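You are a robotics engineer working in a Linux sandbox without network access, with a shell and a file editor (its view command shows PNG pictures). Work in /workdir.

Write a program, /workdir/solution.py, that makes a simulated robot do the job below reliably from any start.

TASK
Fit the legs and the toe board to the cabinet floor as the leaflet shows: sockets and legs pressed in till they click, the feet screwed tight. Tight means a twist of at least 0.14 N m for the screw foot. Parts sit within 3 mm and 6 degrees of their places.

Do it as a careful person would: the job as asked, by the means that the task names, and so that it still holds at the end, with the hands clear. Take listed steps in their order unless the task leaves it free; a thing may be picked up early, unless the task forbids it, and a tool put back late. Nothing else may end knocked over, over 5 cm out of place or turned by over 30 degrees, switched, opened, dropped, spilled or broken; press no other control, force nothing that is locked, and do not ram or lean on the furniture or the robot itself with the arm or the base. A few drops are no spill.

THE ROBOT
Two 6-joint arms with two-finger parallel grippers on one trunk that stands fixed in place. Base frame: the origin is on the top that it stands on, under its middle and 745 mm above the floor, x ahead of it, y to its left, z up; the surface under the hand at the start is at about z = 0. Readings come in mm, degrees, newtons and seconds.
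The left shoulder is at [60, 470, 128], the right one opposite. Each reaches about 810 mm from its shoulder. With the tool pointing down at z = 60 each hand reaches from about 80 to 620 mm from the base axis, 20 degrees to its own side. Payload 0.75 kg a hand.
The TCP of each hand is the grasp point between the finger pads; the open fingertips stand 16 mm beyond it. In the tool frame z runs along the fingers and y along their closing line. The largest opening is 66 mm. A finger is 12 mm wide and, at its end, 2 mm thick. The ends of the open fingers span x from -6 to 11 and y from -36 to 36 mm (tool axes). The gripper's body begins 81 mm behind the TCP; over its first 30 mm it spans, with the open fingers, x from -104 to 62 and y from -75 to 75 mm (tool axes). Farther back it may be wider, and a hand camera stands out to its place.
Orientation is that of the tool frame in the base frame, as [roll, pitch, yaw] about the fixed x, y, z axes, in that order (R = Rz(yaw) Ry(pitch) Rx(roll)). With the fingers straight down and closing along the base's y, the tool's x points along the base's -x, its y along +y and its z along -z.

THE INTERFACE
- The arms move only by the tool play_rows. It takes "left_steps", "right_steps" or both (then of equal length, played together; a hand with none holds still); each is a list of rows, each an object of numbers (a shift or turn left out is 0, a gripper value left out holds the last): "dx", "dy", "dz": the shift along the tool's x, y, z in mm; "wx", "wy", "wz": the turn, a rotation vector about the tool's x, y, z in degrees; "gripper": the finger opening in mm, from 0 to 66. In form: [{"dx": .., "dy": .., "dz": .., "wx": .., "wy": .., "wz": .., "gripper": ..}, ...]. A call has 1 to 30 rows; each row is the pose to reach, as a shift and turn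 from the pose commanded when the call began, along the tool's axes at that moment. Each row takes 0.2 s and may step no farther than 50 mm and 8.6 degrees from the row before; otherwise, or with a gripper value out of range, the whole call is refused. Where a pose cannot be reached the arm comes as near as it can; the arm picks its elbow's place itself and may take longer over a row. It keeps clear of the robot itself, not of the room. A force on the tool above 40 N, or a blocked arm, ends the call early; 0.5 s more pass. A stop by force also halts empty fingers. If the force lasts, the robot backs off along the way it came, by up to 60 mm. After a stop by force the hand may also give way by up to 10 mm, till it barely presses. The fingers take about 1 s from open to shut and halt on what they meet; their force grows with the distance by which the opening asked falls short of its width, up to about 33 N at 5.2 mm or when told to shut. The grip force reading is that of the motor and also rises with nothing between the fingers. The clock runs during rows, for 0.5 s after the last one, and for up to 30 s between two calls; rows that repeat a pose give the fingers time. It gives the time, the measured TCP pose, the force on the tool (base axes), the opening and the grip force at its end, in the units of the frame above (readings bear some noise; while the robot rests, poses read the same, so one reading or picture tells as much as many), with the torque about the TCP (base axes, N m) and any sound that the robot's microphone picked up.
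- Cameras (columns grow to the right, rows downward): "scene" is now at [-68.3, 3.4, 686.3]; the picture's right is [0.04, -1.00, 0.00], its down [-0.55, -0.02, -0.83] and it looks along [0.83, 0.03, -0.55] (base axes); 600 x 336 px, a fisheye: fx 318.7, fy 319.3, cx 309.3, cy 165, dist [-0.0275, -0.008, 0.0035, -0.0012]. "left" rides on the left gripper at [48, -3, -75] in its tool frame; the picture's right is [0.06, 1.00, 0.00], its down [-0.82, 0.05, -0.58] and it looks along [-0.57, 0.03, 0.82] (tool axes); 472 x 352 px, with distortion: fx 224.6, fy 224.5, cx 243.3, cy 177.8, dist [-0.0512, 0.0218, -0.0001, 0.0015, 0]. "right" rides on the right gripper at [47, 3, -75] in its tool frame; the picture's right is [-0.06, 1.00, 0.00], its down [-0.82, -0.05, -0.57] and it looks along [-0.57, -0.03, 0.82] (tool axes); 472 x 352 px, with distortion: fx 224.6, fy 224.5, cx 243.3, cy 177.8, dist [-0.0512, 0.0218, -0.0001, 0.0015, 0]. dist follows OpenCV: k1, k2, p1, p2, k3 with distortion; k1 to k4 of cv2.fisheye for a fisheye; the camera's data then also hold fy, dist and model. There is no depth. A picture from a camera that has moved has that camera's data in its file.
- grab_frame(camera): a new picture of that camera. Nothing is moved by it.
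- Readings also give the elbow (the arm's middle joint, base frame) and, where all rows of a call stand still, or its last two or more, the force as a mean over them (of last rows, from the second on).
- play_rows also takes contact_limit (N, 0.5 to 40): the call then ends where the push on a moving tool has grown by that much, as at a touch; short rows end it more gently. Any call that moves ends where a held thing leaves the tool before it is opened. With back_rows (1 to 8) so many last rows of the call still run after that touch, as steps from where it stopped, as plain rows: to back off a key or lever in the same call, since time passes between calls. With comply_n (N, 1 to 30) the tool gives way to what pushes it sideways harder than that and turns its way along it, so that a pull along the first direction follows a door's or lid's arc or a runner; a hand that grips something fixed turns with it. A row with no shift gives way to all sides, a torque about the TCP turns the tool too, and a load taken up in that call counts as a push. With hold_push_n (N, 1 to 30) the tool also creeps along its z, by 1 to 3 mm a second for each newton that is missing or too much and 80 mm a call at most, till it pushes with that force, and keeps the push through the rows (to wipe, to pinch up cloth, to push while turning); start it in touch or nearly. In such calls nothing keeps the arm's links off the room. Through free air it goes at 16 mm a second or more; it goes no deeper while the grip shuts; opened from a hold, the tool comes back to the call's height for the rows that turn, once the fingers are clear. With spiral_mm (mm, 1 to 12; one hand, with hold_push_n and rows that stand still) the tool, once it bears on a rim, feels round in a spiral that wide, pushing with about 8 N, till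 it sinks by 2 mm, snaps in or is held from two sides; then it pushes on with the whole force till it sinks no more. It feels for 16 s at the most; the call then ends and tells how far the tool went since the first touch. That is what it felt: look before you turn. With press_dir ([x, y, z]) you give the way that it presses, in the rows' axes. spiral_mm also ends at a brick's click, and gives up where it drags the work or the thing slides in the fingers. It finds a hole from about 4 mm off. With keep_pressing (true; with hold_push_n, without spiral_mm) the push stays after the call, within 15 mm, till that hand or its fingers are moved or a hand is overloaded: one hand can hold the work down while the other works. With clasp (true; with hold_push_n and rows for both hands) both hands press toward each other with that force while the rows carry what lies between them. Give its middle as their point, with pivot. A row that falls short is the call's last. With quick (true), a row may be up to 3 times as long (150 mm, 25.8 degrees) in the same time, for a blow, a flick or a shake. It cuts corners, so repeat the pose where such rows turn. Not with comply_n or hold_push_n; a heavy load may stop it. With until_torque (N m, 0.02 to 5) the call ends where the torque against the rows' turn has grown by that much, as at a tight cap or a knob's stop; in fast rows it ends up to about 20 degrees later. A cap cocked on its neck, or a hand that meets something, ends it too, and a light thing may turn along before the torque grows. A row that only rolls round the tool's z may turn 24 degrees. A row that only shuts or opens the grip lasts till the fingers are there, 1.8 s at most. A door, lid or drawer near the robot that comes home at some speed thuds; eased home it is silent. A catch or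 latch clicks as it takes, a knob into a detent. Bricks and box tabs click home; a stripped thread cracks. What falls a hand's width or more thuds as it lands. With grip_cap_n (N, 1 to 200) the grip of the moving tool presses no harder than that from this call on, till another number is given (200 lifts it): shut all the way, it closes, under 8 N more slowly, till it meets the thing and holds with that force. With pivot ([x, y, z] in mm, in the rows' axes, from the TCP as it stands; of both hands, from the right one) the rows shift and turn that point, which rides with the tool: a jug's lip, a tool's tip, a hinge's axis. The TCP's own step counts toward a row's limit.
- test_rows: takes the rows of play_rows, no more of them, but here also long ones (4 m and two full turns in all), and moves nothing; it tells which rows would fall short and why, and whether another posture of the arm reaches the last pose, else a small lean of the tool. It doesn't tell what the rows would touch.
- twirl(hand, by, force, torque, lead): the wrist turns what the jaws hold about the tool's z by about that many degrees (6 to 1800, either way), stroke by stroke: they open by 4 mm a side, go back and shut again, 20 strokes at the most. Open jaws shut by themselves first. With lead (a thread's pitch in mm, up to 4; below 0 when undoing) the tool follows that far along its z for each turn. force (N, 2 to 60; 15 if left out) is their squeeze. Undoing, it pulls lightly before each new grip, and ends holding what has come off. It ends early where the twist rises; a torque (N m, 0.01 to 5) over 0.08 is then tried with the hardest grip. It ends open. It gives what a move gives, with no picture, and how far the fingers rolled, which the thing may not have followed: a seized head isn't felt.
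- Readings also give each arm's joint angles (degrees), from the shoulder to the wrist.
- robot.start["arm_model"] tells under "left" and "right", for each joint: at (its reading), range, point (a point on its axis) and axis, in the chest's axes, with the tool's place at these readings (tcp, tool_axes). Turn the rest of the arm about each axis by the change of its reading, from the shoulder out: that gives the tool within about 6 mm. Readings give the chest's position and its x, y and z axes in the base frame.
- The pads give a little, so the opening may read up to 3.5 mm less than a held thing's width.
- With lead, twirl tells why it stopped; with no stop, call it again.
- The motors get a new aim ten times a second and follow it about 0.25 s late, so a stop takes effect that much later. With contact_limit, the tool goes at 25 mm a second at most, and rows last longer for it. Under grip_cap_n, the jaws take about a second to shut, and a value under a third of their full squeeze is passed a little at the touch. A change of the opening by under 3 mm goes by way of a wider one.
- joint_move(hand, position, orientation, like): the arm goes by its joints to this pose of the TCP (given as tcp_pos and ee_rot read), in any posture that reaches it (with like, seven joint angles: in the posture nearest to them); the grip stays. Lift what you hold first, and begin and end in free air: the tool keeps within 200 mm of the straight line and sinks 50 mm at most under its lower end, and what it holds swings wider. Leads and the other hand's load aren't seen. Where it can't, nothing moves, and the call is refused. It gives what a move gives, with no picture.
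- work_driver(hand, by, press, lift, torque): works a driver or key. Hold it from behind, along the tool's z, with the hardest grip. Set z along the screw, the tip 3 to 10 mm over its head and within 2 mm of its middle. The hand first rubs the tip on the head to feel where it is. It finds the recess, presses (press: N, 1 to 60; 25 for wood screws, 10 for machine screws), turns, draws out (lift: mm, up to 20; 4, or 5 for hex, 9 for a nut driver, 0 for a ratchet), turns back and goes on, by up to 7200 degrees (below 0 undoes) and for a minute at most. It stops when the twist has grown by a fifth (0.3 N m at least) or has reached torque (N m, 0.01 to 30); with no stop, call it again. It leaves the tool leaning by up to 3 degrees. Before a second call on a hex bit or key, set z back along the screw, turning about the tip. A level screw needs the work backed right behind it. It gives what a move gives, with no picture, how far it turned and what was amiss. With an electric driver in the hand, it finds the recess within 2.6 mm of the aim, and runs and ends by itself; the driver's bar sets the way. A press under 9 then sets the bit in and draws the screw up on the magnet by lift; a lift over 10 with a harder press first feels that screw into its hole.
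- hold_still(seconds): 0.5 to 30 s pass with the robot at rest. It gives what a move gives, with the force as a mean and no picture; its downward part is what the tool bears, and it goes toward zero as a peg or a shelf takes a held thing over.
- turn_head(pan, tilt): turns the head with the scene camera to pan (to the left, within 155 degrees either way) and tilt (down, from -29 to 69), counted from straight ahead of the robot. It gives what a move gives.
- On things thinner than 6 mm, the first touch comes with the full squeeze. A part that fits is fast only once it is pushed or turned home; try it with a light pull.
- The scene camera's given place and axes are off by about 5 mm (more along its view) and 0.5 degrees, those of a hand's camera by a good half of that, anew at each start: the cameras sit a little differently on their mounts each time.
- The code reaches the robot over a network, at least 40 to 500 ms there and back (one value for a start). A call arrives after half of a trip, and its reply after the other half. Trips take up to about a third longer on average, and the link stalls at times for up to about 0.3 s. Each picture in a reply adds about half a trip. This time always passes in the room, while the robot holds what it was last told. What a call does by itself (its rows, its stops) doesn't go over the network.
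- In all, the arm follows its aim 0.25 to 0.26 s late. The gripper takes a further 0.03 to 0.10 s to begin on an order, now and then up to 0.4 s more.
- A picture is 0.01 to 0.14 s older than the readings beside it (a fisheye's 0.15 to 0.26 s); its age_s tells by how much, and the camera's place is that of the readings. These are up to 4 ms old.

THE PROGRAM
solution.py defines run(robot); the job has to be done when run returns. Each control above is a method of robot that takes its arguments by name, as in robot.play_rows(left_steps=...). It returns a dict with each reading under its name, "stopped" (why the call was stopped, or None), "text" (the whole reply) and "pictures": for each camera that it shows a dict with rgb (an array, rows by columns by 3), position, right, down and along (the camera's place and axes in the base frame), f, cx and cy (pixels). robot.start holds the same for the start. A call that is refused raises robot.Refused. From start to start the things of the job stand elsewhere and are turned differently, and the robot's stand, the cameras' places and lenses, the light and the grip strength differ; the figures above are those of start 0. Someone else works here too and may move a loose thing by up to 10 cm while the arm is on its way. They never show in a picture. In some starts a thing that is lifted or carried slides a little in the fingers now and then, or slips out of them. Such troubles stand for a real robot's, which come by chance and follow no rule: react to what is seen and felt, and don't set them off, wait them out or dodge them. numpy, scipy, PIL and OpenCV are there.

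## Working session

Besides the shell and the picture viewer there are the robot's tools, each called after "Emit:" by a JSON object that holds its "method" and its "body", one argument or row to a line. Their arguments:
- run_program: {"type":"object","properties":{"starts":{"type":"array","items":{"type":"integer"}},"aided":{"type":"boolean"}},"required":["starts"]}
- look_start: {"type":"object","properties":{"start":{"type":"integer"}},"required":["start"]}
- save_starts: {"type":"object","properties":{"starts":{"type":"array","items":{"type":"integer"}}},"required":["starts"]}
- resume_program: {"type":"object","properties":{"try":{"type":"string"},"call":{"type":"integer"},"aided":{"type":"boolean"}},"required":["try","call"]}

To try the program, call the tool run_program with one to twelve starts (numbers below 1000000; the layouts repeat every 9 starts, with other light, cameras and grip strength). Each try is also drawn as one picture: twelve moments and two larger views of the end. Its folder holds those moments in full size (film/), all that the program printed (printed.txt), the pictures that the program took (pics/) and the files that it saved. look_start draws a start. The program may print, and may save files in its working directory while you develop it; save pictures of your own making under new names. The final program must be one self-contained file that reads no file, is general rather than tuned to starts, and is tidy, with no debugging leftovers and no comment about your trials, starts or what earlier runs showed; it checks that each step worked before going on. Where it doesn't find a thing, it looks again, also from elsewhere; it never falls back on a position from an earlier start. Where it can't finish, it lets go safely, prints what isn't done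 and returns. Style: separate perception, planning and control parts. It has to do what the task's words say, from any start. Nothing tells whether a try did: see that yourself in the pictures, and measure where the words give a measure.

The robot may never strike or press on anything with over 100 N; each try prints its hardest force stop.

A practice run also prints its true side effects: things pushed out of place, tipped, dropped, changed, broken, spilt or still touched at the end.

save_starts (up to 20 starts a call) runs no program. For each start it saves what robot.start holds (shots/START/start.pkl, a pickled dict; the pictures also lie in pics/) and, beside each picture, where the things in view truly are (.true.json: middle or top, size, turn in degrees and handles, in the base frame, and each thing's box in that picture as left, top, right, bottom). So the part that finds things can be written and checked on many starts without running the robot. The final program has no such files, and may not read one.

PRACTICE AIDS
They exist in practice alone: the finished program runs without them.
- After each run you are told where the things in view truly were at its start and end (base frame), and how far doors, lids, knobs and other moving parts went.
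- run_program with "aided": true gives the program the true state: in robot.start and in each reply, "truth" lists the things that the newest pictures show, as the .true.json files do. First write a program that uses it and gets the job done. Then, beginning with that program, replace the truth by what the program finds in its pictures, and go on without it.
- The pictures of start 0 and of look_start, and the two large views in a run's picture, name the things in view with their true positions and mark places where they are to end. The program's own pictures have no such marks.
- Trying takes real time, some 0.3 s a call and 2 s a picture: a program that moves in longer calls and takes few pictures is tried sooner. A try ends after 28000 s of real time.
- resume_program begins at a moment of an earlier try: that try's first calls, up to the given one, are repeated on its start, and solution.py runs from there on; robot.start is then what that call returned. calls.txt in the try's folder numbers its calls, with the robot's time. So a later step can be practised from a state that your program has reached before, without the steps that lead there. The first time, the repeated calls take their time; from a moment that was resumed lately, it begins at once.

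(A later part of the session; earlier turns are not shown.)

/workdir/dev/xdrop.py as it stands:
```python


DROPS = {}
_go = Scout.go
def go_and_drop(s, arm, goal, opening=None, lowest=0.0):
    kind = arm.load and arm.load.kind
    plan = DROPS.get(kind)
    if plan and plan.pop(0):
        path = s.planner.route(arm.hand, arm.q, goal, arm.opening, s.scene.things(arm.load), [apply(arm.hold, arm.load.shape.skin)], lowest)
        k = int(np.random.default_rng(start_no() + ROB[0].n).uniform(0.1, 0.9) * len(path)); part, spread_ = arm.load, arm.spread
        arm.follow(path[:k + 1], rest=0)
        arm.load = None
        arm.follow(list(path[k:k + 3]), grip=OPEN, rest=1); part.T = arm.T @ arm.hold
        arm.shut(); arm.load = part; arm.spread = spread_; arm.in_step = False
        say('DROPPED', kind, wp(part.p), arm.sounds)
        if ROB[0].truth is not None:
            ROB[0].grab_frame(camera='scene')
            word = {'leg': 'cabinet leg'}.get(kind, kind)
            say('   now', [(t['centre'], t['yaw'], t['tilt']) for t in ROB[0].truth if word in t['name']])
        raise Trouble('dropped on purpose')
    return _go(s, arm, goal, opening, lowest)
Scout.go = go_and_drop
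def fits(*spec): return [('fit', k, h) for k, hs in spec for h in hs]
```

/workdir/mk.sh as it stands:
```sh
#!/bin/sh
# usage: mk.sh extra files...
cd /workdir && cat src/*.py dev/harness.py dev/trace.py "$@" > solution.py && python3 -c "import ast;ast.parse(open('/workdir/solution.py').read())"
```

```bash
sed -n '/fit ==== board/,$p' /tmp/m6.txt | cut -c1-330 | head -50; tail -3 /tmp/m6.txt | cut -c1-200
```

```text
 189   361 fit ==== board 0
 189   361  align ==== clip 0
 189   361   regard clip [474.8 174.9  56. ] lean [-0.2 -0.1] yaw -0.0
 191   365    look> l [-0.1  0.   0.  -0.   0.  -0. ] sup 0.95/480 clip [474.9 174.8  56. ] lean [-0.3  0.1] yaw -0.2 0.90/125 est-true [-0.1 -0.1 -0. ] true [459.0, 175.0, 49.0] y0 t0
 191   365   regard> clip [474.9 174.8  56. ] lean [-0.3  0.1] yaw -0.2 0.90 est-true [-0.1 -0.1 -0. ] true [459.0, 175.0, 49.0] y0 t0
 191   365  align> ok
 191   365  align ==== clip 1
 191   365   regard clip [474.6 -35.6  55.8] lean [ 0.  -0.1] yaw 0.0
 193   369    look> l [-0.  -0.1 -0.1  0.  -0.   0. ] sup 0.95/634 clip [474.7 -35.6  55.9] lean [ 0.  -0.2] yaw -0.1 0.91/144 est-true [-0.4  0.5 -0.1] true [459.0, -36.0, 49.0] y0 t0
 193   369   regard> clip [474.7 -35.6  55.9] lean [ 0.  -0.2] yaw -0.1 0.91 est-true [-0.4  0.5 -0.1] true [459.0, -36.0, 49.0] y0 t0
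 193   369  align> ok
 193   369  take_hold left cost 0.3 board [519.9 434.7  12. ] lean [0. 0.] yaw 89.9 tilt 6 daz 5
 195   375   look> l [ 0.   0.  -0.1 -0.  -0.  -0. ] sup 0.94/190 board [519.9 435.   12. ] lean [0. 0.] yaw 90.0 0.90/88 est-true [-0.1  0.   0. ] true [520.0, 435.0, 52.0] y90 t0
 197   378   settle> [0.2 0.2 0.8]
 198   380  take_hold> w 11.0 miss [0.  0.2 0.5]
 199   382  put_in [431.  70.  33.] tilt 6 daz -42
 202   390   look> l [-0.  0.  0. -0. -0.  0.] sup 0.94/381 board [434.2  69.9  80.3] lean [-14.    0.5] yaw 0.0 0.84/90 est-true [0.5 1.3 0.1] true [424.0, 69.0, 119.0] y0 t14 | clip [474.9 174.8  56. ] lean [-0.3  0.1] yaw -0.2 0.00/0 est-true [-0.1 -0.1 -0. ] true [459.0, 175.0, 49.0] y0 t0 | clip [474.7 -35.6  55.9] lean [ 0
 203   392   settle> [0.2 0.1 0.9]
 204   394   bear> 1 miss [-0.3  0.4 -1.3] z 64.7 F [0 0 0] w 11.0 []
 205   395   bear> 1 miss [-0.3  0.8 -7.5] z 56.4 F [0 0 0] w 11.0 []
 206   397   bear> 1 miss [-1.5  0.9 -5.5] z 55.5 F [0 0 0] w 11.0 []
 207   398   bear> 1 miss [-1.2  0.9 -5.1] z 51.0 F [0 0 0] w 11.0 []
 208   400   bear> 1.0 miss [-0.4  0.2 -1.8] z 40.2 F [0 0 0] w 11.0 []
 209   402   bear> 1.0 miss [-0.4  0.2 -0.1] z 32.9 F [0 0 0] w 11.0 []
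 213   408   look> l [-0.  -0.1  0.   0.   0.  -0. ] sup 0.94/609 board [430.7  70.   33. ] lean [-0.1  0.1] yaw -0.1 0.89/100 est-true [-0.4  0.1 -0. ] true [431.0, 70.0, 73.0] y0 t0
 213   408 fit> ok
 213   408 align ==== board 0
 213   408  regard board [430.7  70.   33. ] lean [-0.1  0.1] yaw -0.1
 215   412   look> l [ 0.  -0.  -0.1 -0.  -0.  -0. ] sup 0.97/917 board [430.5  69.4  33.1] lean [-0.1 -0.1] yaw 0.0 0.93/186 est-true [-0.5 -0.6  0.1] true [431.0, 70.0, 73.0] y0 t0
 215   412  regard> board [430.5  69.4  33.1] lean [-0.1 -0.1] yaw 0.0 0.93 est-true [-0.5 -0.6  0.1] true [431.0, 70.0, 73.0] y0 t0
 215   412 align> ok
done: sockets, legs, clips, feet and toe board are fitted
 216   417 take_hold left cost 0.4 board [430.5  69.4  33.1] lean [-0.1 -0.1] yaw 0.0 tilt 6 daz -42
 218   422  look> l [ 0. -0.  0.  0.  0.  0.] sup 0.96/609 board [430.6  69.3  33.3] lean [-0.   0.1] yaw -0.1 0.89/100 est-true [-0.4 -0.5  0.3] true [431.0, 70.0, 73.0] y0 t0
 220   426  settle> [ 0.1  0.  -0.7]
 221   428 take_hold> w 11.0 miss [ 0.1  0.  -0.7]
 222   431 put_in [431.  70.  33.] tilt 6 daz -42
 224   433  look> l [ 0.  0.  0.  0. -0. -0.] sup 0.96/383 board [434.1  70.   80.2] lean [-13.9   0.4] yaw -0.0 0.86/89 est-true [ 0.5  0.2 -0. ] true [424.0, 70.0, 119.0] y0 t14 | clip [474.9 174.8  56. ] lean [-0.3  0.1] yaw -0.2 0.00/0 est-true [-0.1 -0.1 -0. ] true [459.0, 175.0, 49.0] y0 t0 | clip [474.6 -35.6  55.9] lean 
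 225   435  settle> [-0.1 -0.1  0.1]
 226   436  bear> 1 miss [-0.5  0.1 -0.4] z 65.6 F [0 0 0] w 11.0 []
 227   438  bear> 1 miss [-0.1  0.5 -6.1] z 57.8 F [0 0 0] w 11.0 []
 228   439  bear> 1 miss [-1.5  1.  -5.5] z 55.4 F [0 0 0] w 11.0 []
 229   441  bear> 1 miss [-1.2  0.9 -5.1] z 50.9 F [0 0 0] w 11.0 []
 230   443  bear> 1.0 miss [-0.2 -0.1 -1.1] z 40.8 F [0 0 0] w 11.0 []
 231   444  bear> 1.0 miss [-0.3 -0.   0. ] z 33.0 F [0 0 0] w 11.0 []
 235   450  look> l [-0.1 -0.  -0.   0.  -0.  -0. ] sup 0.95/613 board [430.7  70.   33.1] lean [-0. -0.] yaw 0.0 0.89/101 est-true [-0.3 -0.   0.1] true [431.0, 70.0, 73.0] y0 t0
 235   450 align ==== board 0
 235   450  regard board [430.7  70.   33.1] lean [-0. -0.] yaw 0.0
 237   455   look> l [-0.   0.1  0.  -0.  -0.   0. ] sup 0.98/916 board [430.7  70.2  33.1] lean [-0.1  0.1] yaw 0.0 0.93/186 est-true [-0.4  0.2  0.1] true [431.0, 70.0, 73.0] y0 t0
 237   455  regard> board [430.7  70.2  33.1] lean [-0.1  0.1] yaw 0.0 0.93 est-true [-0.4  0.2  0.1] true [431.0, 70.0, 73.0] y0 t0
 299   565 align> ok
cpu 34 time 564.999999999995 calls 299
END [('so', 475, -36, 30), ('so', 474, 175, 30), ('so', 635, -150, 25), ('so', 635, -235, 25), ('le', 474, 175, 34), ('le', 481, 280, 12), ('le', 559, 280, 12), ('le', 475, -34, 34), ('fo', 403, 358, 
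```

```bash
cd /workdir; ./mk.sh dev/xdrop.py dev/x10.py
```

```text
(no output)
```

Emit:
{"method": "run_program", "body": {
  "starts": [99,112,123,127,137,151,156,167,177,188,190,205],
  "aided": true
}}

```text
start 99: the program ran to its end; ended at 498 s after 301 calls; force stops 0; side effects: legs toe is still touched; picture: runs/016_start99/film.png
truly, at the start (base frame, mm): toe clip middle [439.0, -150.0, 31.0], turned 90.0 degrees; toe clip middle [439.0, -235.0, 31.0], turned 90.0 degrees; short toe board middle [520.0, 435.0, 52.0], turned 180.0 degrees; leg socket middle [635.0, -150.0, 33.0], turned 90.0 degrees; cabinet leg middle [637.0, 280.0, 46.0], turned 90.0 degrees; screw foot middle [637.0, 358.0, 32.0], turned 90.0 degrees; leg socket middle [550.0, -150.0, 33.0], turned 90.0 degrees; cabinet leg middle [559.0, 280.0, 46.0], turned 90.0 degrees; screw foot middle [559.0, 358.0, 32.0], turned 90.0 degrees; leg socket middle [635.0, -235.0, 33.0], turned 90.0 degrees; cabinet leg middle [481.0, 280.0, 46.0], turned 90.0 degrees; screw foot middle [481.0, 358.0, 32.0], turned 90.0 degrees; leg socket middle [550.0, -235.0, 33.0], turned 90.0 degrees; cabinet leg middle [403.0, 280.0, 46.0], turned 90.0 degrees; screw foot middle [403.0, 358.0, 32.0], turned 90.0 degrees; legs leaflet middle [174.0, 25.0, 133.0], turned 90.0 degrees
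truly, at the end (base frame, mm): toe clip middle [458.0, 175.0, 49.0], turned 90.0 degrees; toe clip middle [457.0, -35.0, 49.0], turned 90.0 degrees; short toe board middle [431.0, 71.0, 121.0], turned 90.0 degrees; leg socket middle [635.0, -150.0, 33.0], turned 90.0 degrees; cabinet leg middle [474.0, -35.0, 68.0], turned 59.0 degrees; leg socket middle [550.0, -150.0, 33.0], turned 90.0 degrees; screw foot middle [559.0, 358.0, 32.0], turned 90.0 degrees; cabinet leg middle [481.0, 280.0, 46.0], turned 90.0 degrees; screw foot middle [481.0, 358.0, 32.0], turned 90.0 degrees; cabinet leg middle [403.0, 280.0, 46.0], turned 90.0 degrees; screw foot middle [403.0, 358.0, 32.0], turned 90.0 degrees; cabinet floor panel middle [520.0, 70.0, 21.0], turned 90.0 degrees; legs jig board middle [520.0, 70.0, 21.0], turned 90.0 degrees; legs leaflet middle [174.0, 25.0, 133.0], turned 90.0 degrees
1.3  12.6  -6.1] w 11.7 []
 283   474  look> l [-0.  0.  0.  0. -0.  0.] sup 0.93/430 board [433.6  70.5  79. ] lean [-13.7   0.7] yaw -0.0 0.83/95 est-true [-0.9 -0.1 -2.1] true [425.0, 71.0, 120.0] y90.0 t15 | clip [474.5 174.7  56.3] lean [-0.6 -0.2] yaw -0.8 0.00/0 est-true [ 0.5 -0.1  0.1] true [458.0, 175.0, 49.0] y90.0 t0 | clip [474.2 -34.6  56.9] lean [-0.5  0.3] yaw 0.5 0.08/2 est-true [0.2 0.3 0.8] true [458.0, -35.0, 49.0] y90.0 t0
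 288   480  settle> [-0.7  0.2 -5.8]
 289   481  bear> 1 miss [ 0.5 -0.2 -0.1] z 65.9 F [ 0.5 -3.3  8.1] w 11.7 []
 290   482  bear> 1 miss [ 4.6 -0.4  1.7] z 65.8 F [ 5.5 -8.1 11.6] w 11.7 []
 291   484  bear> 1 miss [-1.8  2.5 -7.9] z 53.1 F [-8.4 11.2 -5.3] w 11.7 []
 292   485  bear> 1 miss [-2.4  1.6  9.7] z 65.7 F [-11.8  12.3  -6.1] w 11.7 []
 295   489  look> l [ 0.2  0.  -0.1  0.  -0.   0. ] sup 0.90/437 board [433.6  71.6  77.5] lean [-13.7   0.6] yaw 0.0 0.79/97 est-true [-0.9 -0.1 -1.7] true [425.0, 72.0, 118.0] y90.0 t15 | clip [474.5 174.7  56.3] lean [-0.6 -0.2] yaw -0.8 0.00/0 est-true [ 0.5 -0.1  0.1] true [458.0, 175.0, 49.0] y90.0 t0 | clip [474.1 -34.6  56.9] lean [-0.5  0.3] yaw 0.5 0.15/3 est-true [1.2 0.2 0.8] true [457.0, -35.0, 49.0] y90.0 t0
 296   490  settle> [-0.3  0.9 -0.9]
 297   492  bear> 1 miss [ 0.1  0.8 -2.2] z 63.7 F [ 2.2 -3.4  4.1] w 11.7 []
 298   493  bear> 1 miss [ 2.9  2.8 -7.1] z 56.7 F [ 4.3 -6.3  1.7] w 11.7 []
 299   495  bear> 1 miss [ 0.8  4.3 -7.1] z 53.9 F [-8.4 11.9 -5.2] w 11.7 []
 300   496  bear> 1 miss [-1.9  1.8  9. ] z 65.0 F [-11.5  12.   -6.1] w 11.7 []
 301   498 !! put_in Trouble the board does not go in
Traceback (most recent call last):
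  File "solution.py", line 2130, in run
    main(rec)
    ~~~~^^^^^
  File "solution.py", line 2262, in main
    redo_board(job, 4)
    ~~~~~~~~~~^^^^^^^^
  File "solution.py", line 2254, in redo_board
    w.put_in(arm, seat @ pose(R=rot_z(wrap(yaw_of(board.T) - yaw_of(seat)) - wrap(yaw_of(board.T) - yaw_of(seat), math.pi))), 0)
    ~~~~~~~~^^^^^^^^^^^^^^^^^^^^^^^^^^^^^^^^^^^^^^^^^^^^^^^^^^^^^^^^^^^^^^^^^^^^^^^^^^^^^^^^^^^^^^^^^^^^^^^^^^^^^^^^^^^^^^^^^^^^
  File "solution.py", line 2160, in g
    try: r = f(s, *a, **k)
             ~^^^^^^^^^^^^
  File "solution.py", line 1900, in put_in
    self.hook_in(arm, target, hosts)
    ~~~~~~~~~~~~^^^^^^^^^^^^^^^^^^^^
  File "solution.py", line 1851, in hook_in
    raise Trouble("the board does not go in")
<run_path>.Trouble: the board does not go in

cpu 27 time 497.5 calls 301

start 112: the program ran to its end; ended at 624 s after 332 calls; force stops 0; side effects: none; picture: runs/016_start112/film.png
truly, at the start (base frame, mm): toe clip middle [439.0, -150.0, 31.0], turned 90.0 degrees; toe clip middle [439.0, -235.0, 31.0], turned 90.0 degrees; short toe board middle [520.0, 435.0, 52.0], turned 180.0 degrees; leg socket middle [635.0, -150.0, 33.0], turned 90.0 degrees; cabinet leg middle [637.0, 280.0, 46.0], turned 90.0 degrees; screw foot middle [637.0, 358.0, 32.0], turned 90.0 degrees; leg socket middle [550.0, -150.0, 33.0], turned 90.0 degrees; cabinet leg middle [559.0, 280.0, 46.0], turned 90.0 degrees; screw foot middle [559.0, 358.0, 32.0], turned 90.0 degrees; leg socket middle [635.0, -235.0, 33.0], turned 90.0 degrees; cabinet leg middle [481.0, 280.0, 46.0], turned 90.0 degrees; screw foot middle [481.0, 358.0, 32.0], turned 90.0 degrees; leg socket middle [550.0, -235.0, 33.0], turned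 90.0 degrees; cabinet leg middle [403.0, 280.0, 46.0], turned 90.0 degrees; screw foot middle [403.0, 358.0, 32.0], turned 90.0 degrees; cabinet floor panel middle [520.0, 70.0, 21.0], turned 90.0 degrees
truly, at the end (base frame, mm): toe clip middle [458.0, 180.0, 56.0], turned 90.0 degrees; toe clip middle [458.0, -33.0, 57.0], turned 90.0 degrees; short toe board middle [425.0, 73.0, 73.0], turned 90.0 degrees; leg socket middle [635.0, -150.0, 33.0], turned 90.0 degrees; cabinet leg middle [470.0, -33.0, 72.0], turned 60.0 degrees; screw foot middle [637.0, 358.0, 32.0], turned 90.0 degrees; cabinet leg middle [559.0, 280.0, 46.0], turned 90.0 degrees; screw foot middle [466.0, -32.0, 114.0], turned 40.0 degrees; leg socket middle [635.0, -235.0, 33.0], turned 90.0 degrees; cabinet leg middle [471.0, 180.0, 73.0], turned 93.0 degrees; screw foot middle [467.0, 183.0, 115.0], turned 35.0 degrees; cabinet leg middle [403.0, 280.0, 46.0], turned 90.0 degrees; screw foot middle [403.0, 358.0, 32.0], turned 90.0 degrees; legs jig board middle [520.0, 70.0, 21.0], turned 90.0 degrees; cabinet floor panel middle [519.0, 71.0, 21.0], turned 90.0 degrees
[0.8 0.1] yaw -0.7 0.74 est-true [  4.4 -59.7  -0.7] true [425.0, 73.0, 73.0] y90.0 t13
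 312   574 examine [ 477.4 -120.8   30. ]
 315   583  look> r [ 0.4 -0.3  0.2  0.  -0.1 -0.1] sup 0.40/578 
 315   583  find> []
 315   583 examine> missing {'clip': 1} last board [428.8  13.2  32.3] lean [0.8 0.1] yaw -0.7 0.74 est-true [  4.4 -59.7  -0.7] true [425.0, 73.0, 73.0] y90.0 t13
 315   583 examine [ 327.4 -120.2   30. ]
 317   589  look> r [ 1.4  0.1  0.3 -0.2 -0.1  0.2] sup 0.52/401 
 317   589  find> []
 317   589 examine> missing {'clip': 1} last board [428.8  13.2  32.3] lean [0.8 0.1] yaw -0.7 0.74 est-true [  4.4 -59.7  -0.7] true [425.0, 73.0, 73.0] y90.0 t13
 317   589 examine [ 627.4 -121.3   30. ]
 319   594  look> r [ 0.  -0.  -0.6  0.1  0.  -0.1] sup 0.83/156 
 319   594  find> []
 319   594 examine> missing {'clip': 1} last board [428.8  13.2  32.3] lean [0.8 0.1] yaw -0.7 0.74 est-true [  4.4 -59.7  -0.7] true [425.0, 73.0, 73.0] y90.0 t13
 319   594 examine [479.6 479.2  30. ]
 322   601  look> l [ 0.1  0.5 -0.1  0.1 -0.1  0. ] sup 0.50/140 
 322   601  find> []
 322   601 examine> missing {'clip': 1} last board [428.8  13.2  32.3] lean [0.8 0.1] yaw -0.7 0.74 est-true [  4.4 -59.7  -0.7] true [425.0, 73.0, 73.0] y90.0 t13
 322   601 examine [329.6 479.8  30. ]
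 324   604  look> l [ 1.  -0.1  0.1 -0.1 -0.   0. ] sup 0.48/176 
 324   604  find> []
 324   604 examine> missing {'clip': 1} last board [428.8  13.2  32.3] lean [0.8 0.1] yaw -0.7 0.74 est-true [  4.4 -59.7  -0.7] true [425.0, 73.0, 73.0] y90.0 t13
 324   604 examine [629.6 478.7  30. ]
 326   609  look> l [-1.7 -0.8 -0.4  0.   0.1  0. ] sup 0.57/84 
 326   609  find> []
 326   609 examine> missing {'clip': 1} last board [428.8  13.2  32.3] lean [0.8 0.1] yaw -0.7 0.74 est-true [  4.4 -59.7  -0.7] true [425.0, 73.0, 73.0] y90.0 t13
 326   609 examine [ 476.9 -270.8   30. ]
 329   616  look> r [-0.4  0.   0.  -0.1  0.  -0.1] sup 0.79/150 
 329   616  find> []
 329   616 examine> missing {'clip': 1} last board [428.8  13.2  32.3] lean [0.8 0.1] yaw -0.7 0.74 est-true [  4.4 -59.7  -0.7] true [425.0, 73.0, 73.0] y90.0 t13
 329   616 examine [ 326.9 -270.2   30. ]
 331   620  look> r [ 1.7  0.3  0.2 -0.1  0.1 -0. ] sup 0.55/280 
 331   620  find> []
 331   620 examine> missing {'clip': 1} last board [428.8  13.2  32.3] lean [0.8 0.1] yaw -0.7 0.74 est-true [  4.4 -59.7  -0.7] true [425.0, 73.0, 73.0] y90.0 t13
 331   620 examine [ 626.9 -271.3   30. ]
time up
cpu 65 time 623.9 calls 332

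start 123: the program ran to its end; ended at 620 s after 338 calls; force stops 0; side effects: none; picture: runs/016_start123/film.png
truly, at the start (base frame, mm): toe clip middle [439.0, -150.0, 31.0], turned 90.0 degrees; toe clip middle [439.0, -235.0, 31.0], turned 90.0 degrees; short toe board middle [520.0, 435.0, 52.0], turned -180.0 degrees; leg socket middle [635.0, -150.0, 33.0], turned 90.0 degrees; cabinet leg middle [637.0, 280.0, 46.0], turned 90.0 degrees; screw foot middle [637.0, 358.0, 32.0], turned 90.0 degrees; leg socket middle [550.0, -150.0, 33.0], turned 90.0 degrees; cabinet leg middle [559.0, 280.0, 46.0], turned 90.0 degrees; screw foot middle [559.0, 358.0, 32.0], turned 90.0 degrees; leg socket middle [635.0, -235.0, 33.0], turned 90.0 degrees; cabinet leg middle [481.0, 280.0, 46.0], turned 90.0 degrees; screw foot middle [481.0, 358.0, 32.0], turned 90.0 degrees; leg socket middle [550.0, -235.0, 33.0], turned 90.0 degrees; cabinet leg middle [403.0, 280.0, 46.0], turned 90.0 degrees; screw foot middle [403.0, 358.0, 32.0], turned 90.0 degrees
truly, at the end (base frame, mm): toe clip middle [458.0, 175.0, 49.0], turned 90.0 degrees; toe clip middle [459.0, -35.0, 49.0], turned 90.0 degrees; short toe board middle [430.0, 69.0, 73.0], turned 90.0 degrees; leg socket middle [635.0, -150.0, 33.0], turned 90.0 degrees; cabinet leg middle [474.0, -35.0, 68.0], turned 39.0 degrees; screw foot middle [474.0, 175.0, 111.0], turned 30.0 degrees; leg socket middle [550.0, -150.0, 33.0], turned 90.0 degrees; cabinet leg middle [559.0, 280.0, 46.0], turned 90.0 degrees; screw foot middle [559.0, 358.0, 32.0], turned 90.0 degrees; screw foot middle [481.0, 358.0, 32.0], turned 90.0 degrees; leg socket middle [475.0, -35.0, 38.0], turned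 119.0 degrees; cabinet leg middle [403.0, 280.0, 46.0], turned 90.0 degrees; screw foot middle [474.0, -35.0, 111.0], turned 40.0 degrees; cabinet floor panel middle [519.0, 70.0, 21.0], turned 90.0 degrees; legs jig board middle [520.0, 70.0, 21.0], turned 90.0 degrees; legs leaflet middle [183.0, 187.0, 133.0], turned 87.0 degrees
9.7 0.85 est-true [-0.2  1.3 -1.4] true [431.0, 69.0, 73.0] y90.0 t0
 310   573 align> ok
 310   573 take_hold left cost 1.0 board [430.1  69.9  31.6] lean [1.  0.5] yaw 179.7 tilt 31 daz -44
 312   578  look> l [ 0.   0.1  0.1  0.   0.  -0. ] sup 0.86/484 board [430.1  70.   32.1] lean [1.  0.3] yaw -179.9 0.86/76 est-true [-0.2  1.2 -0.9] true [431.0, 69.0, 73.0] y90.0 t0
 314   580  settle> [-0.2  0.  -0.7]
 315   582 take_hold> w 11.6 miss [ 0.1 -0.2 -0.9]
 316   585 put_in [431.  70.  33.] tilt 30 daz -43
 318   587  look> l [-0.  0.  0. -0. -0.  0.] sup 0.82/366 board [433.9  71.1  77.4] lean [-13.7   0.9] yaw 179.8 0.54/54 est-true [ 0.3  1.7 -0.8] true [424.0, 70.0, 117.0] y90.0 t14 | clip [474.6 175.8  56.5] lean [-1.   0.3] yaw 1.8 0.00/0 est-true [0.7 0.3 0.2] true [458.0, 175.0, 49.0] y90.0 t0 | clip [474.8 -35.   56.5] lean [-0.4  0.5] yaw 0.6 0.30/30 est-true [ 0.8 -0.2  0.4] true [458.0, -35.0, 49.0] y90.0 t0
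 323   595  settle> [-1.4 -0.1 -2.2]
 324   596  bear> 1 miss [-0.3 -0.7 -0.5] z 65.4 F [ 2.2 -1.   4.4] w 11.6 []
 325   598  bear> 1 miss [ 2.5  1.4 -5.2] z 58.7 F [ 2.1 -1.5  1.7] w 11.6 []
 326   599  bear> 1 miss [ 0.9  4.5 -8.4] z 52.7 F [-7.7  7.2 -2.5] w 11.6 []
 327   601  bear> 1 miss [-1.2  3.6 -8.6] z 47.4 F [-9.4  7.2 -3.7] w 11.6 []
 328   602  bear> 1.0 miss [-0.   1.1 -4.2] z 36.0 F [ 0.9 -1.2  2. ] w 11.6 []
 329   604  bear> 1.0 miss [ 0.7  0.7 -1.3] z 31.7 F [ 1.8 -1.   5.9] w 11.6 []
 333   608  look> l [ 0.1 -0.   0.3  0.   0.  -0. ] sup 0.83/491 board [430.5  70.   32.7] lean [-0.1  0. ] yaw -179.5 0.84/76 est-true [ 0.5  1.1 -0.3] true [430.0, 69.0, 73.0] y90.0 t0
 333   608 align ==== board 0
 333   608  regard board [430.5  70.   32.7] lean [-0.1  0. ] yaw -179.5
 335   613   look> l [-0.3 -0.  -0.2 -0.   0.   0. ] sup 0.92/928 board [429.1  69.9  31.6] lean [1.  0.5] yaw -180.0 0.85/185 est-true [-0.2  1.3 -1.4] true [430.0, 69.0, 73.0] y90.0 t0
 335   613  regard> board [429.1  69.9  31.6] lean [1.  0.5] yaw -180.0 0.85 est-true [-0.2  1.3 -1.4] true [430.0, 69.0, 73.0] y90.0 t0
 335   613  reseat board [429.1  69.9  31.6] lean [1.  0.5] yaw -180.0
 335   613   take_hold left cost 1.0 board [429.1  69.9  31.6] lean [1.  0.5] yaw -180.0 tilt 31 daz -43
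 337   618    look> l [ 0.1 -0.2  0.2 -0.  -0.  -0. ] sup 0.85/510 board [429.1  70.   32.1] lean [0.9 0.3] yaw -179.6 0.89/105 est-true [-0.3  1.2 -0.9] true [430.0, 69.0, 73.0] y90.0 t0
 338   620    settle> [ 0.4 -0.1  1.5]
time up
cpu 47 time 620.3 calls 338

start 127: the program ran to its end; ended at 324 s after 181 calls; force stops 0; side effects: none; picture: runs/016_start127/film.png
truly, at the start (base frame, mm): toe clip middle [439.0, -150.0, 31.0], turned 90.0 degrees; toe clip middle [439.0, -235.0, 31.0], turned 90.0 degrees; short toe board middle [520.0, 435.0, 52.0], turned 180.0 degrees; leg socket middle [635.0, -150.0, 33.0], turned 90.0 degrees; cabinet leg middle [637.0, 280.0, 46.0], turned 90.0 degrees; screw foot middle [637.0, 358.0, 32.0], turned 90.0 degrees; leg socket middle [550.0, -150.0, 33.0], turned 90.0 degrees; cabinet leg middle [559.0, 280.0, 46.0], turned 90.0 degrees; screw foot middle [559.0, 358.0, 32.0], turned 90.0 degrees; leg socket middle [635.0, -235.0, 33.0], turned 90.0 degrees; cabinet leg middle [481.0, 280.0, 46.0], turned 90.0 degrees; screw foot middle [481.0, 358.0, 32.0], turned 90.0 degrees; leg socket middle [550.0, -235.0, 33.0], turned 90.0 degrees; cabinet leg middle [403.0, 280.0, 46.0], turned 90.0 degrees; screw foot middle [403.0, 358.0, 32.0], turned 90.0 degrees; legs leaflet middle [176.0, 58.0, 133.0], turned 93.0 degrees
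truly, at the end (base frame, mm): toe clip middle [439.0, -150.0, 31.0], turned 90.0 degrees; toe clip middle [439.0, -235.0, 31.0], turned 90.0 degrees; short toe board middle [520.0, 435.0, 52.0], turned 180.0 degrees; leg socket middle [606.0, -35.0, 38.0], turned 106.0 degrees; cabinet leg middle [637.0, 280.0, 46.0], turned 90.0 degrees; screw foot middle [637.0, 358.0, 32.0], turned 90.0 degrees; leg socket middle [476.0, 175.0, 38.0], turned 140.0 degrees; cabinet leg middle [559.0, 280.0, 46.0], turned 90.0 degrees; screw foot middle [559.0, 358.0, 32.0], turned 90.0 degrees; leg socket middle [606.0, 174.0, 38.0], turned 152.0 degrees; cabinet leg middle [481.0, 280.0, 46.0], turned 90.0 degrees; screw foot middle [481.0, 358.0, 32.0], turned 90.0 degrees; leg socket middle [476.0, -36.0, 37.0], turned 128.0 degrees; cabinet leg middle [403.0, 280.0, 46.0], turned 90.0 degrees; screw foot middle [403.0, 358.0, 32.0], turned 90.0 degrees
.] tilt 42 daz 5
 141   260   look> r [-0.2 -0.1  0.1  0.  -0.   0. ] sup 0.76/384 socket [464.3 109.8  41. ] lean [-0. -0.] 0.57/108 est-true [-0.7  0.8 -0.5] true [465.0, 109.0, 49.0] y136.0 t0
 143   264   settle> [0.  0.5 0.3]
 144   266  take_hold> w 39.6 miss [-0.9 -0.5 -3. ]
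 145   267  put_in [605. -35.  30.] tilt 42 daz -9
 147   270   look> r [ 0.1  0.3  0.2 -0.1 -0.  -0. ] sup 0.89/244 socket [606.2 -39.1  55.4] lean [-1.1 -0.1] 0.77/86 est-true [0.1 0.9 0.9] true [606.0, -40.0, 62.0] y105.0 t0
 149   273   settle> [ 0.6 -0.2 -1.4]
 150   275   bear> 2 miss [0.5 0.  0.6] z 35.6 F [-2.5 -3.   6. ] w 39.6 []
 151   276   bear> 3 miss [0.6 0.1 5.3] z 35.3 F [-1.7 -0.9 13. ] w 39.6 []
 152   278   bear> 8 miss [1.1 0.4 4.4] z 34.4 F [ 2.2  3.  18.1] w 39.6 []
 153   279   bear> 14 miss [1.2 0.4 0.2] z 30.2 F [-0.4 -0.5 15.8] w 39.6 ['snap']
 154   280   bear> 20 miss [1.4 0.5 0. ] z 30.0 F [-0.3 -0.6 23.2] w 39.6 ['snap']
 158   285   look> r [-0.1 -0.2  0.1 -0.  -0.  -0. ] sup 0.83/237 socket [605.9 -34.9  30.1] lean [-0.2 -0. ] 0.68/120 est-true [-0.1  0.1 -0.4] true [606.0, -35.0, 38.0] y106.0 t1
 158   285 fit> ok
 158   285 fit ==== socket 1
 158   285  take_hold right cost 0.9 socket [ 551.7 -234.5   25. ] lean [-0.  0.] tilt 12 daz -15
 160   289   look> r [ 0.6 -0.2 -0.3  0.1  0.   0. ] sup 0.86/299 socket [ 550.1 -235.    25.1] lean [-0.  0.] 0.69/102 est-true [ 0.1 -0.  -0.4] true [550.0, -235.0, 33.0] y90.0 t0
 162   292   settle> [-0.1  0.1 -0.2]
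 163   294  take_hold> w 40.0 miss [-0.4 -0.8 -3. ]
 164   295  put_in [475. -35.  30.] tilt 12 daz 4
 166   298   look> r [-0.6  0.4  0.1 -0.  -0.  -0. ] sup 0.90/437 socket [476.2 -31.1  59.5] lean [-0.6 -0.3] 0.66/86 est-true [-0.9  0.9  0. ] true [477.0, -32.0, 67.0] y130.0 t0
 171   306   settle> [-0.7 -0.4 -4. ]
 172   308   bear> 2 miss [-0.2 -0.3  1. ] z 36.0 F [3.2 3.7 9.2] w 40.0 []
 173   309   bear> 3 miss [-0.1 -0.1  4.8] z 34.8 F [-5.  -5.2 11.2] w 40.0 []
 174   311   bear> 8 miss [-0.2 -0.1  4. ] z 34.0 F [-0.3 -1.1 18.7] w 40.0 []
 175   312   bear> 14 miss [-0.3 -0.2 -0.4] z 29.6 F [-0.5 -0.1 20.9] w 40.0 ['snap']
 176   314   bear> 20 miss [-0.6 -0.3 -0.6] z 29.4 F [-2.  -2.4 24.1] w 40.0 ['snap']
 180   318   look> r [-0.3  0.   0.1 -0.   0.   0. ] sup 0.91/504 socket [475.2 -35.1  30.3] lean [0.1 0. ] 0.69/100 est-true [-0.8  0.9  0.8] true [476.0, -36.0, 37.0] y128.0 t0
 180   318 fit> ok
done: sockets, legs, clips, feet and toe board are fitted
cpu 21 time 323.8 calls 181

start 137: the program ran to its end; ended at 409 s after 217 calls; force stops 0; side effects: none; picture: runs/016_start137/film.png
truly, at the start (base frame, mm): toe clip middle [439.0, -150.0, 31.0], turned 90.0 degrees; toe clip middle [439.0, -235.0, 31.0], turned 90.0 degrees; short toe board middle [520.0, 435.0, 52.0], turned 180.0 degrees; leg socket middle [635.0, -150.0, 33.0], turned 90.0 degrees; cabinet leg middle [637.0, 280.0, 46.0], turned 90.0 degrees; screw foot middle [637.0, 358.0, 32.0], turned 90.0 degrees; leg socket middle [550.0, -150.0, 33.0], turned 90.0 degrees; cabinet leg middle [559.0, 280.0, 46.0], turned 90.0 degrees; screw foot middle [559.0, 358.0, 32.0], turned 90.0 degrees; leg socket middle [635.0, -235.0, 33.0], turned 90.0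 degrees; cabinet leg middle [481.0, 280.0, 46.0], turned 90.0 degrees; screw foot middle [481.0, 358.0, 32.0], turned 90.0 degrees; leg socket middle [550.0, -235.0, 33.0], turned 90.0 degrees; cabinet leg middle [403.0, 280.0, 46.0], turned 90.0 degrees; screw foot middle [403.0, 358.0, 32.0], turned 90.0 degrees; legs leaflet middle [177.0, 20.0, 133.0], turned 89.0 degrees
truly, at the end (base frame, mm): toe clip middle [439.0, -150.0, 31.0], turned 90.0 degrees; toe clip middle [439.0, -235.0, 31.0], turned 90.0 degrees; short toe board middle [520.0, 435.0, 52.0], turned 180.0 degrees; leg socket middle [475.0, 175.0, 38.0], turned 111.0 degrees; cabinet leg middle [475.0, -35.0, 68.0], turned 53.0 degrees; screw foot middle [637.0, 358.0, 32.0], turned 90.0 degrees; leg socket middle [475.0, -35.0, 38.0], turned 100.0 degrees; cabinet leg middle [605.0, -35.0, 68.0], turned 17.0 degrees; screw foot middle [559.0, 358.0, 32.0], turned 90.0 degrees; leg socket middle [605.0, -35.0, 38.0], turned 88.0 degrees; cabinet leg middle [484.0, 255.0, 46.0], turned 96.0 degrees; screw foot middle [481.0, 358.0, 32.0], turned 90.0 degrees; leg socket middle [550.0, -235.0, 33.0], turned 90.0 degrees; cabinet leg middle [475.0, 175.0, 68.0], turned 59.0 degrees; screw foot middle [403.0, 358.0, 32.0], turned 90.0 degrees
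.2 -0.1  0.1 -0.   0.   0. ] sup 0.86/494 leg [481.  279.8  11.9] lean [-0. -0.] 0.63/136 est-true [ 0.  -0.2 -0.3] true [481.0, 280.0, 46.0] y90.0 t0
 184   348   settle> [0.7 1.1 1.7]
 185   350  take_hold> w 30.8 miss [0.4 0.9 0.6]
 186   352  put_in [475. 175.  34.] tilt 6 daz -5
 189   356   DROPPED leg [479.7 201.4  73.3] []
 190   356      now [([475.0, -35.0, 68.0], 53.0, 0), ([605.0, -35.0, 68.0], 17.0, 0), ([484.0, 255.0, 46.0], 96.0, 0), ([403.0, 280.0, 46.0], 90.0, 0)]
 190   356  !! put_in Trouble dropped on purpose
trouble: dropped on purpose
 190   356 free_hand left leg [479.7 201.4  73.3] lean [-0.9  0.1] w 0.0
 194   363 resync> True
 198   369 glance> easel [(array([175.9,  20.2,  -0.1]), np.float64(0.95))] missing {'leg': 1}
 198   369 find> ['leg [485.  254.8  12. ] lean [0. 0.] z1.00 sup 0.47', 'leg [402.3  16.2  28. ] lean [ 3.1 57.2] z0.00 sup 0.23']
 198   369 examine [485.  254.8  45.8]
 200   377  look> l [-0.3  0.1 -0.1  0.  -0.  -0. ] sup 0.83/166 
 200   377  find> ['leg [484.  254.8  11.9] lean [-0. -0.] z1.00 sup 0.65']
 200   377 examine> missing {} last leg [484.  254.8  11.9] lean [-0. -0.] 0.66 est-true [ 0.  -0.2 -0.4] true [484.0, 255.0, 46.0] y96.0 t0
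 200   377 fit ==== leg 0
 200   377  take_hold left cost 0.6 leg [402.7 279.7  12. ] lean [0. 0.] tilt 6 daz 8
 202   381   look> l [-0.3 -0.1  0.   0.  -0.   0. ] sup 0.79/541 leg [402.5 279.8  11.9] lean [-0.  0.] 0.58/131 est-true [-0.5 -0.2 -0.3] true [403.0, 280.0, 46.0] y90.0 t0
 203   384   settle> [-0.2 -0.6  1. ]
 204   385  take_hold> w 30.8 miss [-0.  -0.9  0.4]
 205   387  put_in [475. 175.  34.] tilt 6 daz -16
 207   390   look> l [ 0.4 -0.1 -0.2  0.  -0.  -0.1] sup 0.86/557 leg [476.4 174.1  69.1] lean [-0.1 -0.2] 0.71/127 est-true [ 0.3  0.  -1.2] true [476.0, 174.0, 104.0] y59.0 t0 | socket [475.  174.9  29.7] lean [-0.   0.1] 0.77/56 est-true [ 0.  -0.1 -0.8] true [475.0, 175.0, 38.0] y111.0 t0
 209   394   settle> [-0.9  0.2 -1.8]
 210   396   bear> 2 miss [-1.1  0.3 -2.1] z 47.9 F [ 0.7 -0.8  2.6] w 30.8 []
 211   397   bear> 3 miss [-0.8 -0.4 -0.8] z 33.2 F [ 1.  -1.5  7.3] w 30.8 ['snap']
 212   399   bear> 8 miss [-1.5 -0.7 -0.9] z 33.1 F [-2.7  1.4 13.6] w 30.8 ['snap']
 216   404   look> l [ 0.   0.1 -0.1 -0.  -0.  -0. ] sup 0.89/598 leg [474.4 175.4  34.4] lean [-0.1  0. ] 0.72/117 est-true [-0.6  0.5  0.2] true [475.0, 175.0, 68.0] y59.0 t0
 216   404 fit> ok
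done: sockets, legs, clips, feet and toe board are fitted
cpu 24 time 408.6 calls 217

start 151: the program ran to its end; ended at 370 s after 173 calls; force stops 0; side effects: none; picture: runs/016_start151/film.png
truly, at the start (base frame, mm): toe clip middle [439.0, -150.0, 31.0], turned 90.0 degrees; toe clip middle [439.0, -235.0, 31.0], turned 90.0 degrees; short toe board middle [520.0, 435.0, 52.0], turned 180.0 degrees; leg socket middle [635.0, -150.0, 33.0], turned 90.0 degrees; cabinet leg middle [637.0, 280.0, 46.0], turned 90.0 degrees; screw foot middle [637.0, 358.0, 32.0], turned 90.0 degrees; leg socket middle [550.0, -150.0, 33.0], turned 90.0 degrees; cabinet leg middle [559.0, 280.0, 46.0], turned 90.0 degrees; screw foot middle [559.0, 358.0, 32.0], turned 90.0 degrees; leg socket middle [635.0, -235.0, 33.0], turned 90.0 degrees; cabinet leg middle [481.0, 280.0, 46.0], turned 90.0 degrees; screw foot middle [481.0, 358.0, 32.0], turned 90.0 degrees; leg socket middle [550.0, -235.0, 33.0], turned 90.0 degrees; cabinet leg middle [403.0, 280.0, 46.0], turned 90.0 degrees; screw foot middle [403.0, 358.0, 32.0], turned 90.0 degrees; legs leaflet middle [173.0, 137.0, 133.0], turned 91.0 degrees
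truly, at the end (base frame, mm): toe clip middle [439.0, -150.0, 31.0], turned 90.0 degrees; toe clip middle [439.0, -235.0, 31.0], turned 90.0 degrees; short toe board middle [520.0, 435.0, 52.0], turned 180.0 degrees; leg socket middle [635.0, -150.0, 33.0], turned 90.0 degrees; cabinet leg middle [637.0, 280.0, 46.0], turned 90.0 degrees; screw foot middle [637.0, 358.0, 32.0], turned 90.0 degrees; leg socket middle [475.0, 175.0, 38.0], turned 139.0 degrees; cabinet leg middle [475.0, 175.0, 68.0], turned 51.0 degrees; screw foot middle [559.0, 358.0, 32.0], turned 90.0 degrees; leg socket middle [605.0, 175.0, 38.0], turned 3.0 degrees; cabinet leg middle [605.0, 175.0, 68.0], turned 101.0 degrees; screw foot middle [481.0, 358.0, 32.0], turned 90.0 degrees; leg socket middle [550.0, -235.0, 33.0], turned 90.0 degrees; cabinet leg middle [432.0, 268.0, 28.0], turned -134.0 degrees; screw foot middle [403.0, 358.0, 32.0], turned 90.0 degrees
-0.  -0. ] sup 0.72/522 leg [403.3 279.6  12. ] lean [ 0. -0.] 0.64/138 est-true [ 0.3 -0.4 -0.2] true [403.0, 280.0, 46.0] y90.0 t0
 140   300   settle> [-0.3  0.6 -1.2]
 141   302  take_hold> w 31.5 miss [ 0.2  0.4 -1.4]
 142   304  put_in [475. 175.  34.] tilt 6 daz 15
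 145   310   DROPPED leg [474.9 175.7  67.9] []
 146   310      now [([637.0, 280.0, 46.0], 90.0, 0), ([559.0, 280.0, 46.0], 90.0, 0), ([605.0, 175.0, 68.0], 101.0, 0), ([432.0, 268.0, 28.0], -134.0, 90)]
 146   310  !! put_in Trouble dropped on purpose
trouble: dropped on purpose
 146   310 free_hand left leg [474.9 175.7  67.9] lean [-0. -0.] w 0.0
 150   317 resync> True
 154   325 glance> easel [(array([172.1, 135.4,  -0.1]), np.float64(0.75))] missing {'leg': 1}
 154   325 find> ['leg [457.2 242.4  28. ] lean [-40.7  40.3] z-0.00 sup 0.49', 'leg [224.4  19.7  16. ] lean [19.3 53.9] z0.00 sup 0.15']
 154   325 examine [433.3 266.2  28. ]
 156   335  look> l [ 0.   0.  -0.1 -0.  -0.  -0. ] sup 0.68/218 
 156   335  find> ['leg [457.8 245.8  28. ] lean [-42.  39.] z0.00 sup 0.43']
 156   335 examine> missing {} last leg [457.8 245.8  28. ] lean [-42.  39.] 0.43 est-true [1.2 0.9 0. ] true [432.0, 268.0, 28.0] y-134.0 t90
 156   335 fit ==== leg 0
 156   335  take_hold left cost 0.6 leg [559.8 279.   12. ] lean [-0.  0.] tilt 6 daz 10
 158   340   look> l [ 0.2 -0.   0.1  0.   0.   0. ] sup 0.75/284 leg [559.7 279.7  12. ] lean [ 0. -0.] 0.60/138 est-true [ 0.7 -0.3 -0.3] true [559.0, 280.0, 46.0] y90.0 t0
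 160   344   settle> [-0.4 -0.5  0.1]
 161   346  take_hold> w 30.9 miss [-0.4 -0.6 -0.4]
 162   348  put_in [475. 175.  34.] tilt 6 daz -15
 164   351   look> l [ 0.2 -0.2 -0.1 -0.  -0.  -0.1] sup 0.89/559 leg [474.5 174.5  67.4] lean [-0.2  0.2] 0.74/124 est-true [ 0.4 -0.4 -0.8] true [474.0, 175.0, 102.0] y51.0 t0 | socket [475.1 175.   29.8] lean [0.1 0.2] 0.79/57 est-true [ 0.1  0.  -0.7] true [475.0, 175.0, 38.0] y139.0 t0
 165   354   settle> [-0.5 -0.1 -0.7]
 166   356   bear> 2 miss [-0.1  0.5 -2.6] z 47.4 F [ 0.5 -0.9  2.9] w 30.9 []
 167   357   bear> 3 miss [-0.3  0.1 -0.4] z 33.6 F [ 1.5 -0.2  9. ] w 30.9 ['snap']
 168   359   bear> 8 miss [-0.4  0.  -0.5] z 33.5 F [-2.7  2.8 11.8] w 30.9 ['snap']
 172   365   look> l [ 0.  -0.  -0.2 -0.  -0.   0. ] sup 0.89/594 leg [474.4 175.6  34.6] lean [0.1 0.1] 0.71/119 est-true [-0.5  0.6  0.3] true [475.0, 175.0, 68.0] y51.0 t0
 172   365 fit> ok
done: sockets, legs, clips, feet and toe board are fitted
cpu 24 time 370.2 calls 173

start 156: the program ran to its end; ended at 623 s after 295 calls; force stops 0; side effects: none; picture: runs/016_start156/film.png
truly, at the start (base frame, mm): toe clip middle [439.0, -150.0, 31.0], turned 90.0 degrees; toe clip middle [439.0, -235.0, 31.0], turned 90.0 degrees; short toe board middle [520.0, 435.0, 52.0], turned 180.0 degrees; leg socket middle [635.0, -150.0, 33.0], turned 90.0 degrees; cabinet leg middle [637.0, 280.0, 46.0], turned 90.0 degrees; screw foot middle [637.0, 358.0, 32.0], turned 90.0 degrees; leg socket middle [550.0, -150.0, 33.0], turned 90.0 degrees; cabinet leg middle [559.0, 280.0, 46.0], turned 90.0 degrees; screw foot middle [559.0, 358.0, 32.0], turned 90.0 degrees; leg socket middle [635.0, -235.0, 33.0], turned 90.0 degrees; cabinet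 leg middle [481.0, 280.0, 46.0], turned 90.0 degrees; screw foot middle [481.0, 358.0, 32.0], turned 90.0 degrees; leg socket middle [550.0, -235.0, 33.0], turned 90.0 degrees; cabinet leg middle [403.0, 280.0, 46.0], turned 90.0 degrees; screw foot middle [403.0, 358.0, 32.0], turned 90.0 degrees; legs leaflet middle [176.0, -11.0, 133.0], turned 89.0 degrees
truly, at the end (base frame, mm): toe clip middle [324.0, -34.0, 22.0], turned 75.0 degrees; toe clip middle [460.0, -34.0, 49.0], turned 90.0 degrees; short toe board middle [520.0, 435.0, 52.0], turned 180.0 degrees; leg socket middle [475.0, 175.0, 38.0], turned 110.0 degrees; cabinet leg middle [475.0, -35.0, 68.0], turned 70.0 degrees; screw foot middle [637.0, 358.0, 32.0], turned 90.0 degrees; leg socket middle [475.0, -35.0, 38.0], turned 121.0 degrees; cabinet leg middle [559.0, 280.0, 46.0], turned 90.0 degrees; screw foot middle [559.0, 358.0, 32.0], turned 90.0 degrees; leg socket middle [635.0, -235.0, 33.0], turned 90.0 degrees; cabinet leg middle [481.0, 280.0, 46.0], turned 90.0 degrees; screw foot middle [481.0, 358.0, 32.0], turned 90.0 degrees; leg socket middle [550.0, -235.0, 33.0], turned 90.0 degrees; cabinet leg middle [475.0, 175.0, 68.0], turned 90.0 degrees; screw foot middle [403.0, 358.0, 32.0], turned 90.0 degrees; legs leaflet middle [176.0, -11.0, 133.0], turned 89.0 degrees
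4 est-true [ 0.2  0.7 -0.2] true [559.0, 280.0, 46.0] y90.0 t0
 276   565 fit ==== clip 0
 276   565 !! fit Trouble no clip can be brought to its place
trouble: no clip can be brought to its place
 276   565 free_hand left None w 65.8
 281   573 glance> easel [(array([175. , -12. ,  -0.1]), np.float64(0.83))] missing {'clip': 1}
 281   573 find> ['clip [313.1 -30.9  12. ] lean [ 0. -0.] yaw 165.4 z-1.00 sup 0.00', 'clip [398.3 111.1  42.1] lean [-0. -0.] yaw 66.3 z-1.00 sup 0.19']
 281   573 examine [328.6 -34.9  19. ]
 283   590  look> l [-0.4  0.7 -0.2  0.1  0.  -0. ] sup 0.60/312 
 283   590  find> ['clip [305.5 -33.3  12. ] lean [ 0. -0.] yaw 162.8 z-1.00 sup 0.22']
 283   590 examine> missing {'clip': 1} last leg [559.2 280.7  12. ] lean [ 0. -0.] 0.54 est-true [ 0.2  0.7 -0.2] true [559.0, 280.0, 46.0] y90.0 t0
 283   590 examine [391.8  96.5  49.1]
 285   595  look> l [-0.5  1.2 -0.7 -0.2 -0.1  0.1] sup 0.80/797 
 285   595  find> ['clip [315.9  -8.9  21.5] lean [-44.8 -35.7] yaw 128.8 z0.00 sup 0.20']
 285   595 examine> missing {'clip': 1} last leg [559.2 280.7  12. ] lean [ 0. -0.] 0.54 est-true [ 0.2  0.7 -0.2] true [559.0, 280.0, 46.0] y90.0 t0
 285   595 examine [458.4 -34.5  30. ]
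 287   600  look> l [ 0.6 -0.1  0.1 -0.1  0.   0. ] sup 0.76/574 
 287   600  find> ['clip [350.9 -37.5  33.5] lean [-54.5 -17.7] yaw -71.8 z0.00 sup 0.23']
 287   600 examine> missing {'clip': 1} last leg [559.2 280.7  12. ] lean [ 0. -0.] 0.54 est-true [ 0.2  0.7 -0.2] true [559.0, 280.0, 46.0] y90.0 t0
 287   600 examine [477.8  28.9  30. ]
 289   604  look> l [ 0.3 -0.2 -0.1 -0.  -0.   0. ] sup 0.80/505 
 289   604  find> ['clip [346.9 -25.9  21.2] lean [-18.1  16.1] yaw 138.5 z0.91 sup 0.11']
 289   604 examine> missing {'clip': 1} last leg [559.2 280.7  12. ] lean [ 0. -0.] 0.54 est-true [ 0.2  0.7 -0.2] true [559.0, 280.0, 46.0] y90.0 t0
 289   604 examine [ 478.4 -121.1   30. ]
 292   616  look> r [ 0.5 -0.  -0.3  0.  -0.1 -0.1] sup 0.78/786 
 292   616  find> []
 292   616 examine> missing {'clip': 1} last leg [559.2 280.7  12. ] lean [ 0. -0.] 0.54 est-true [ 0.2  0.7 -0.2] true [559.0, 280.0, 46.0] y90.0 t0
 292   616 examine [327.8  28.3  30. ]
 294   619  look> r [-0.5 -0.  -0.5  0.   0.  -0. ] sup 0.78/476 
 294   619  find> []
 294   619 examine> missing {'clip': 1} last leg [559.2 280.7  12. ] lean [ 0. -0.] 0.54 est-true [ 0.2  0.7 -0.2] true [559.0, 280.0, 46.0] y90.0 t0
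 294   619 examine [ 328.4 -121.7   30. ]
time up
cpu 84 time 623.2 calls 295

start 167: the program ran to its end; ended at 365 s after 191 calls; force stops 0; side effects: none; picture: runs/016_start167/film.png
truly, at the start (base frame, mm): toe clip middle [439.0, -150.0, 31.0], turned 90.0 degrees; toe clip middle [439.0, -235.0, 31.0], turned 90.0 degrees; short toe board middle [520.0, 435.0, 52.0], turned 180.0 degrees; leg socket middle [635.0, -150.0, 33.0], turned 90.0 degrees; cabinet leg middle [637.0, 280.0, 46.0], turned 90.0 degrees; screw foot middle [637.0, 358.0, 32.0], turned 90.0 degrees; leg socket middle [550.0, -150.0, 33.0], turned 90.0 degrees; screw foot middle [559.0, 358.0, 32.0], turned 90.0 degrees; leg socket middle [635.0, -235.0, 33.0], turned 90.0 degrees; cabinet leg middle [481.0, 280.0, 46.0], turned 90.0 degrees; screw foot middle [481.0, 358.0, 32.0], turned 90.0 degrees; leg socket middle [550.0, -235.0, 33.0], turned 90.0 degrees; cabinet leg middle [403.0, 280.0, 46.0], turned 90.0 degrees; screw foot middle [403.0, 358.0, 32.0], turned 90.0 degrees; legs leaflet middle [170.0, 123.0, 133.0], turned 93.0 degrees; cabinet floor panel middle [520.0, 70.0, 21.0], turned 90.0 degrees
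truly, at the end (base frame, mm): toe clip middle [439.0, -150.0, 31.0], turned 90.0 degrees; toe clip middle [439.0, -235.0, 31.0], turned 90.0 degrees; short toe board middle [520.0, 435.0, 52.0], turned 180.0 degrees; leg socket middle [475.0, 175.0, 38.0], turned 87.0 degrees; cabinet leg middle [475.0, -35.0, 68.0], turned 59.0 degrees; screw foot middle [582.0, 307.0, 30.0], turned 25.0 degrees; leg socket middle [475.0, -35.0, 38.0], turned 124.0 degrees; cabinet leg middle [557.0, 280.0, 46.0], turned 91.0 degrees; screw foot middle [559.0, 358.0, 32.0], turned 90.0 degrees; leg socket middle [635.0, -235.0, 33.0], turned 90.0 degrees; cabinet leg middle [481.0, 280.0, 46.0], turned 90.0 degrees; screw foot middle [475.0, -35.0, 111.0], turned 44.0 degrees; leg socket middle [550.0, -235.0, 33.0], turned 90.0 degrees; cabinet leg middle [475.0, 175.0, 68.0], turned 81.0 degrees; screw foot middle [475.0, 175.0, 111.0], turned 40.0 degrees
== foot 1
 155   290  take_hold left cost 1.7 foot [481.6 357.5  34. ] lean [-0. -0.] tilt 30 daz 24
 157   296   look> l [ 0.2 -0.3 -0.1 -0.  -0.  -0. ] sup 0.87/170 foot [480.8 358.1  34.1] lean [-0.  0.] 0.82/121 est-true [-0.2  0.1 -0.3] true [481.0, 358.0, 32.0] y90.0 t0
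 159   299   settle> [-0.5 -0.1 -0.3]
 160   300  take_hold> w 45.2 miss [ 0.2  0.9 -0.5]
 161   302  put_in [475. -35. 113.] tilt 30 daz 0
 164   310   DROPPED foot [471.7 -36.3 134.1] []
 165   310      now [([582.0, 307.0, 30.0], 25.0, 55), ([559.0, 358.0, 32.0], 90.0, 0), ([502.0, 18.0, 47.0], 34.0, 0), ([475.0, 175.0, 111.0], 40.0, 0)]
 165   310  !! put_in Trouble dropped on purpose
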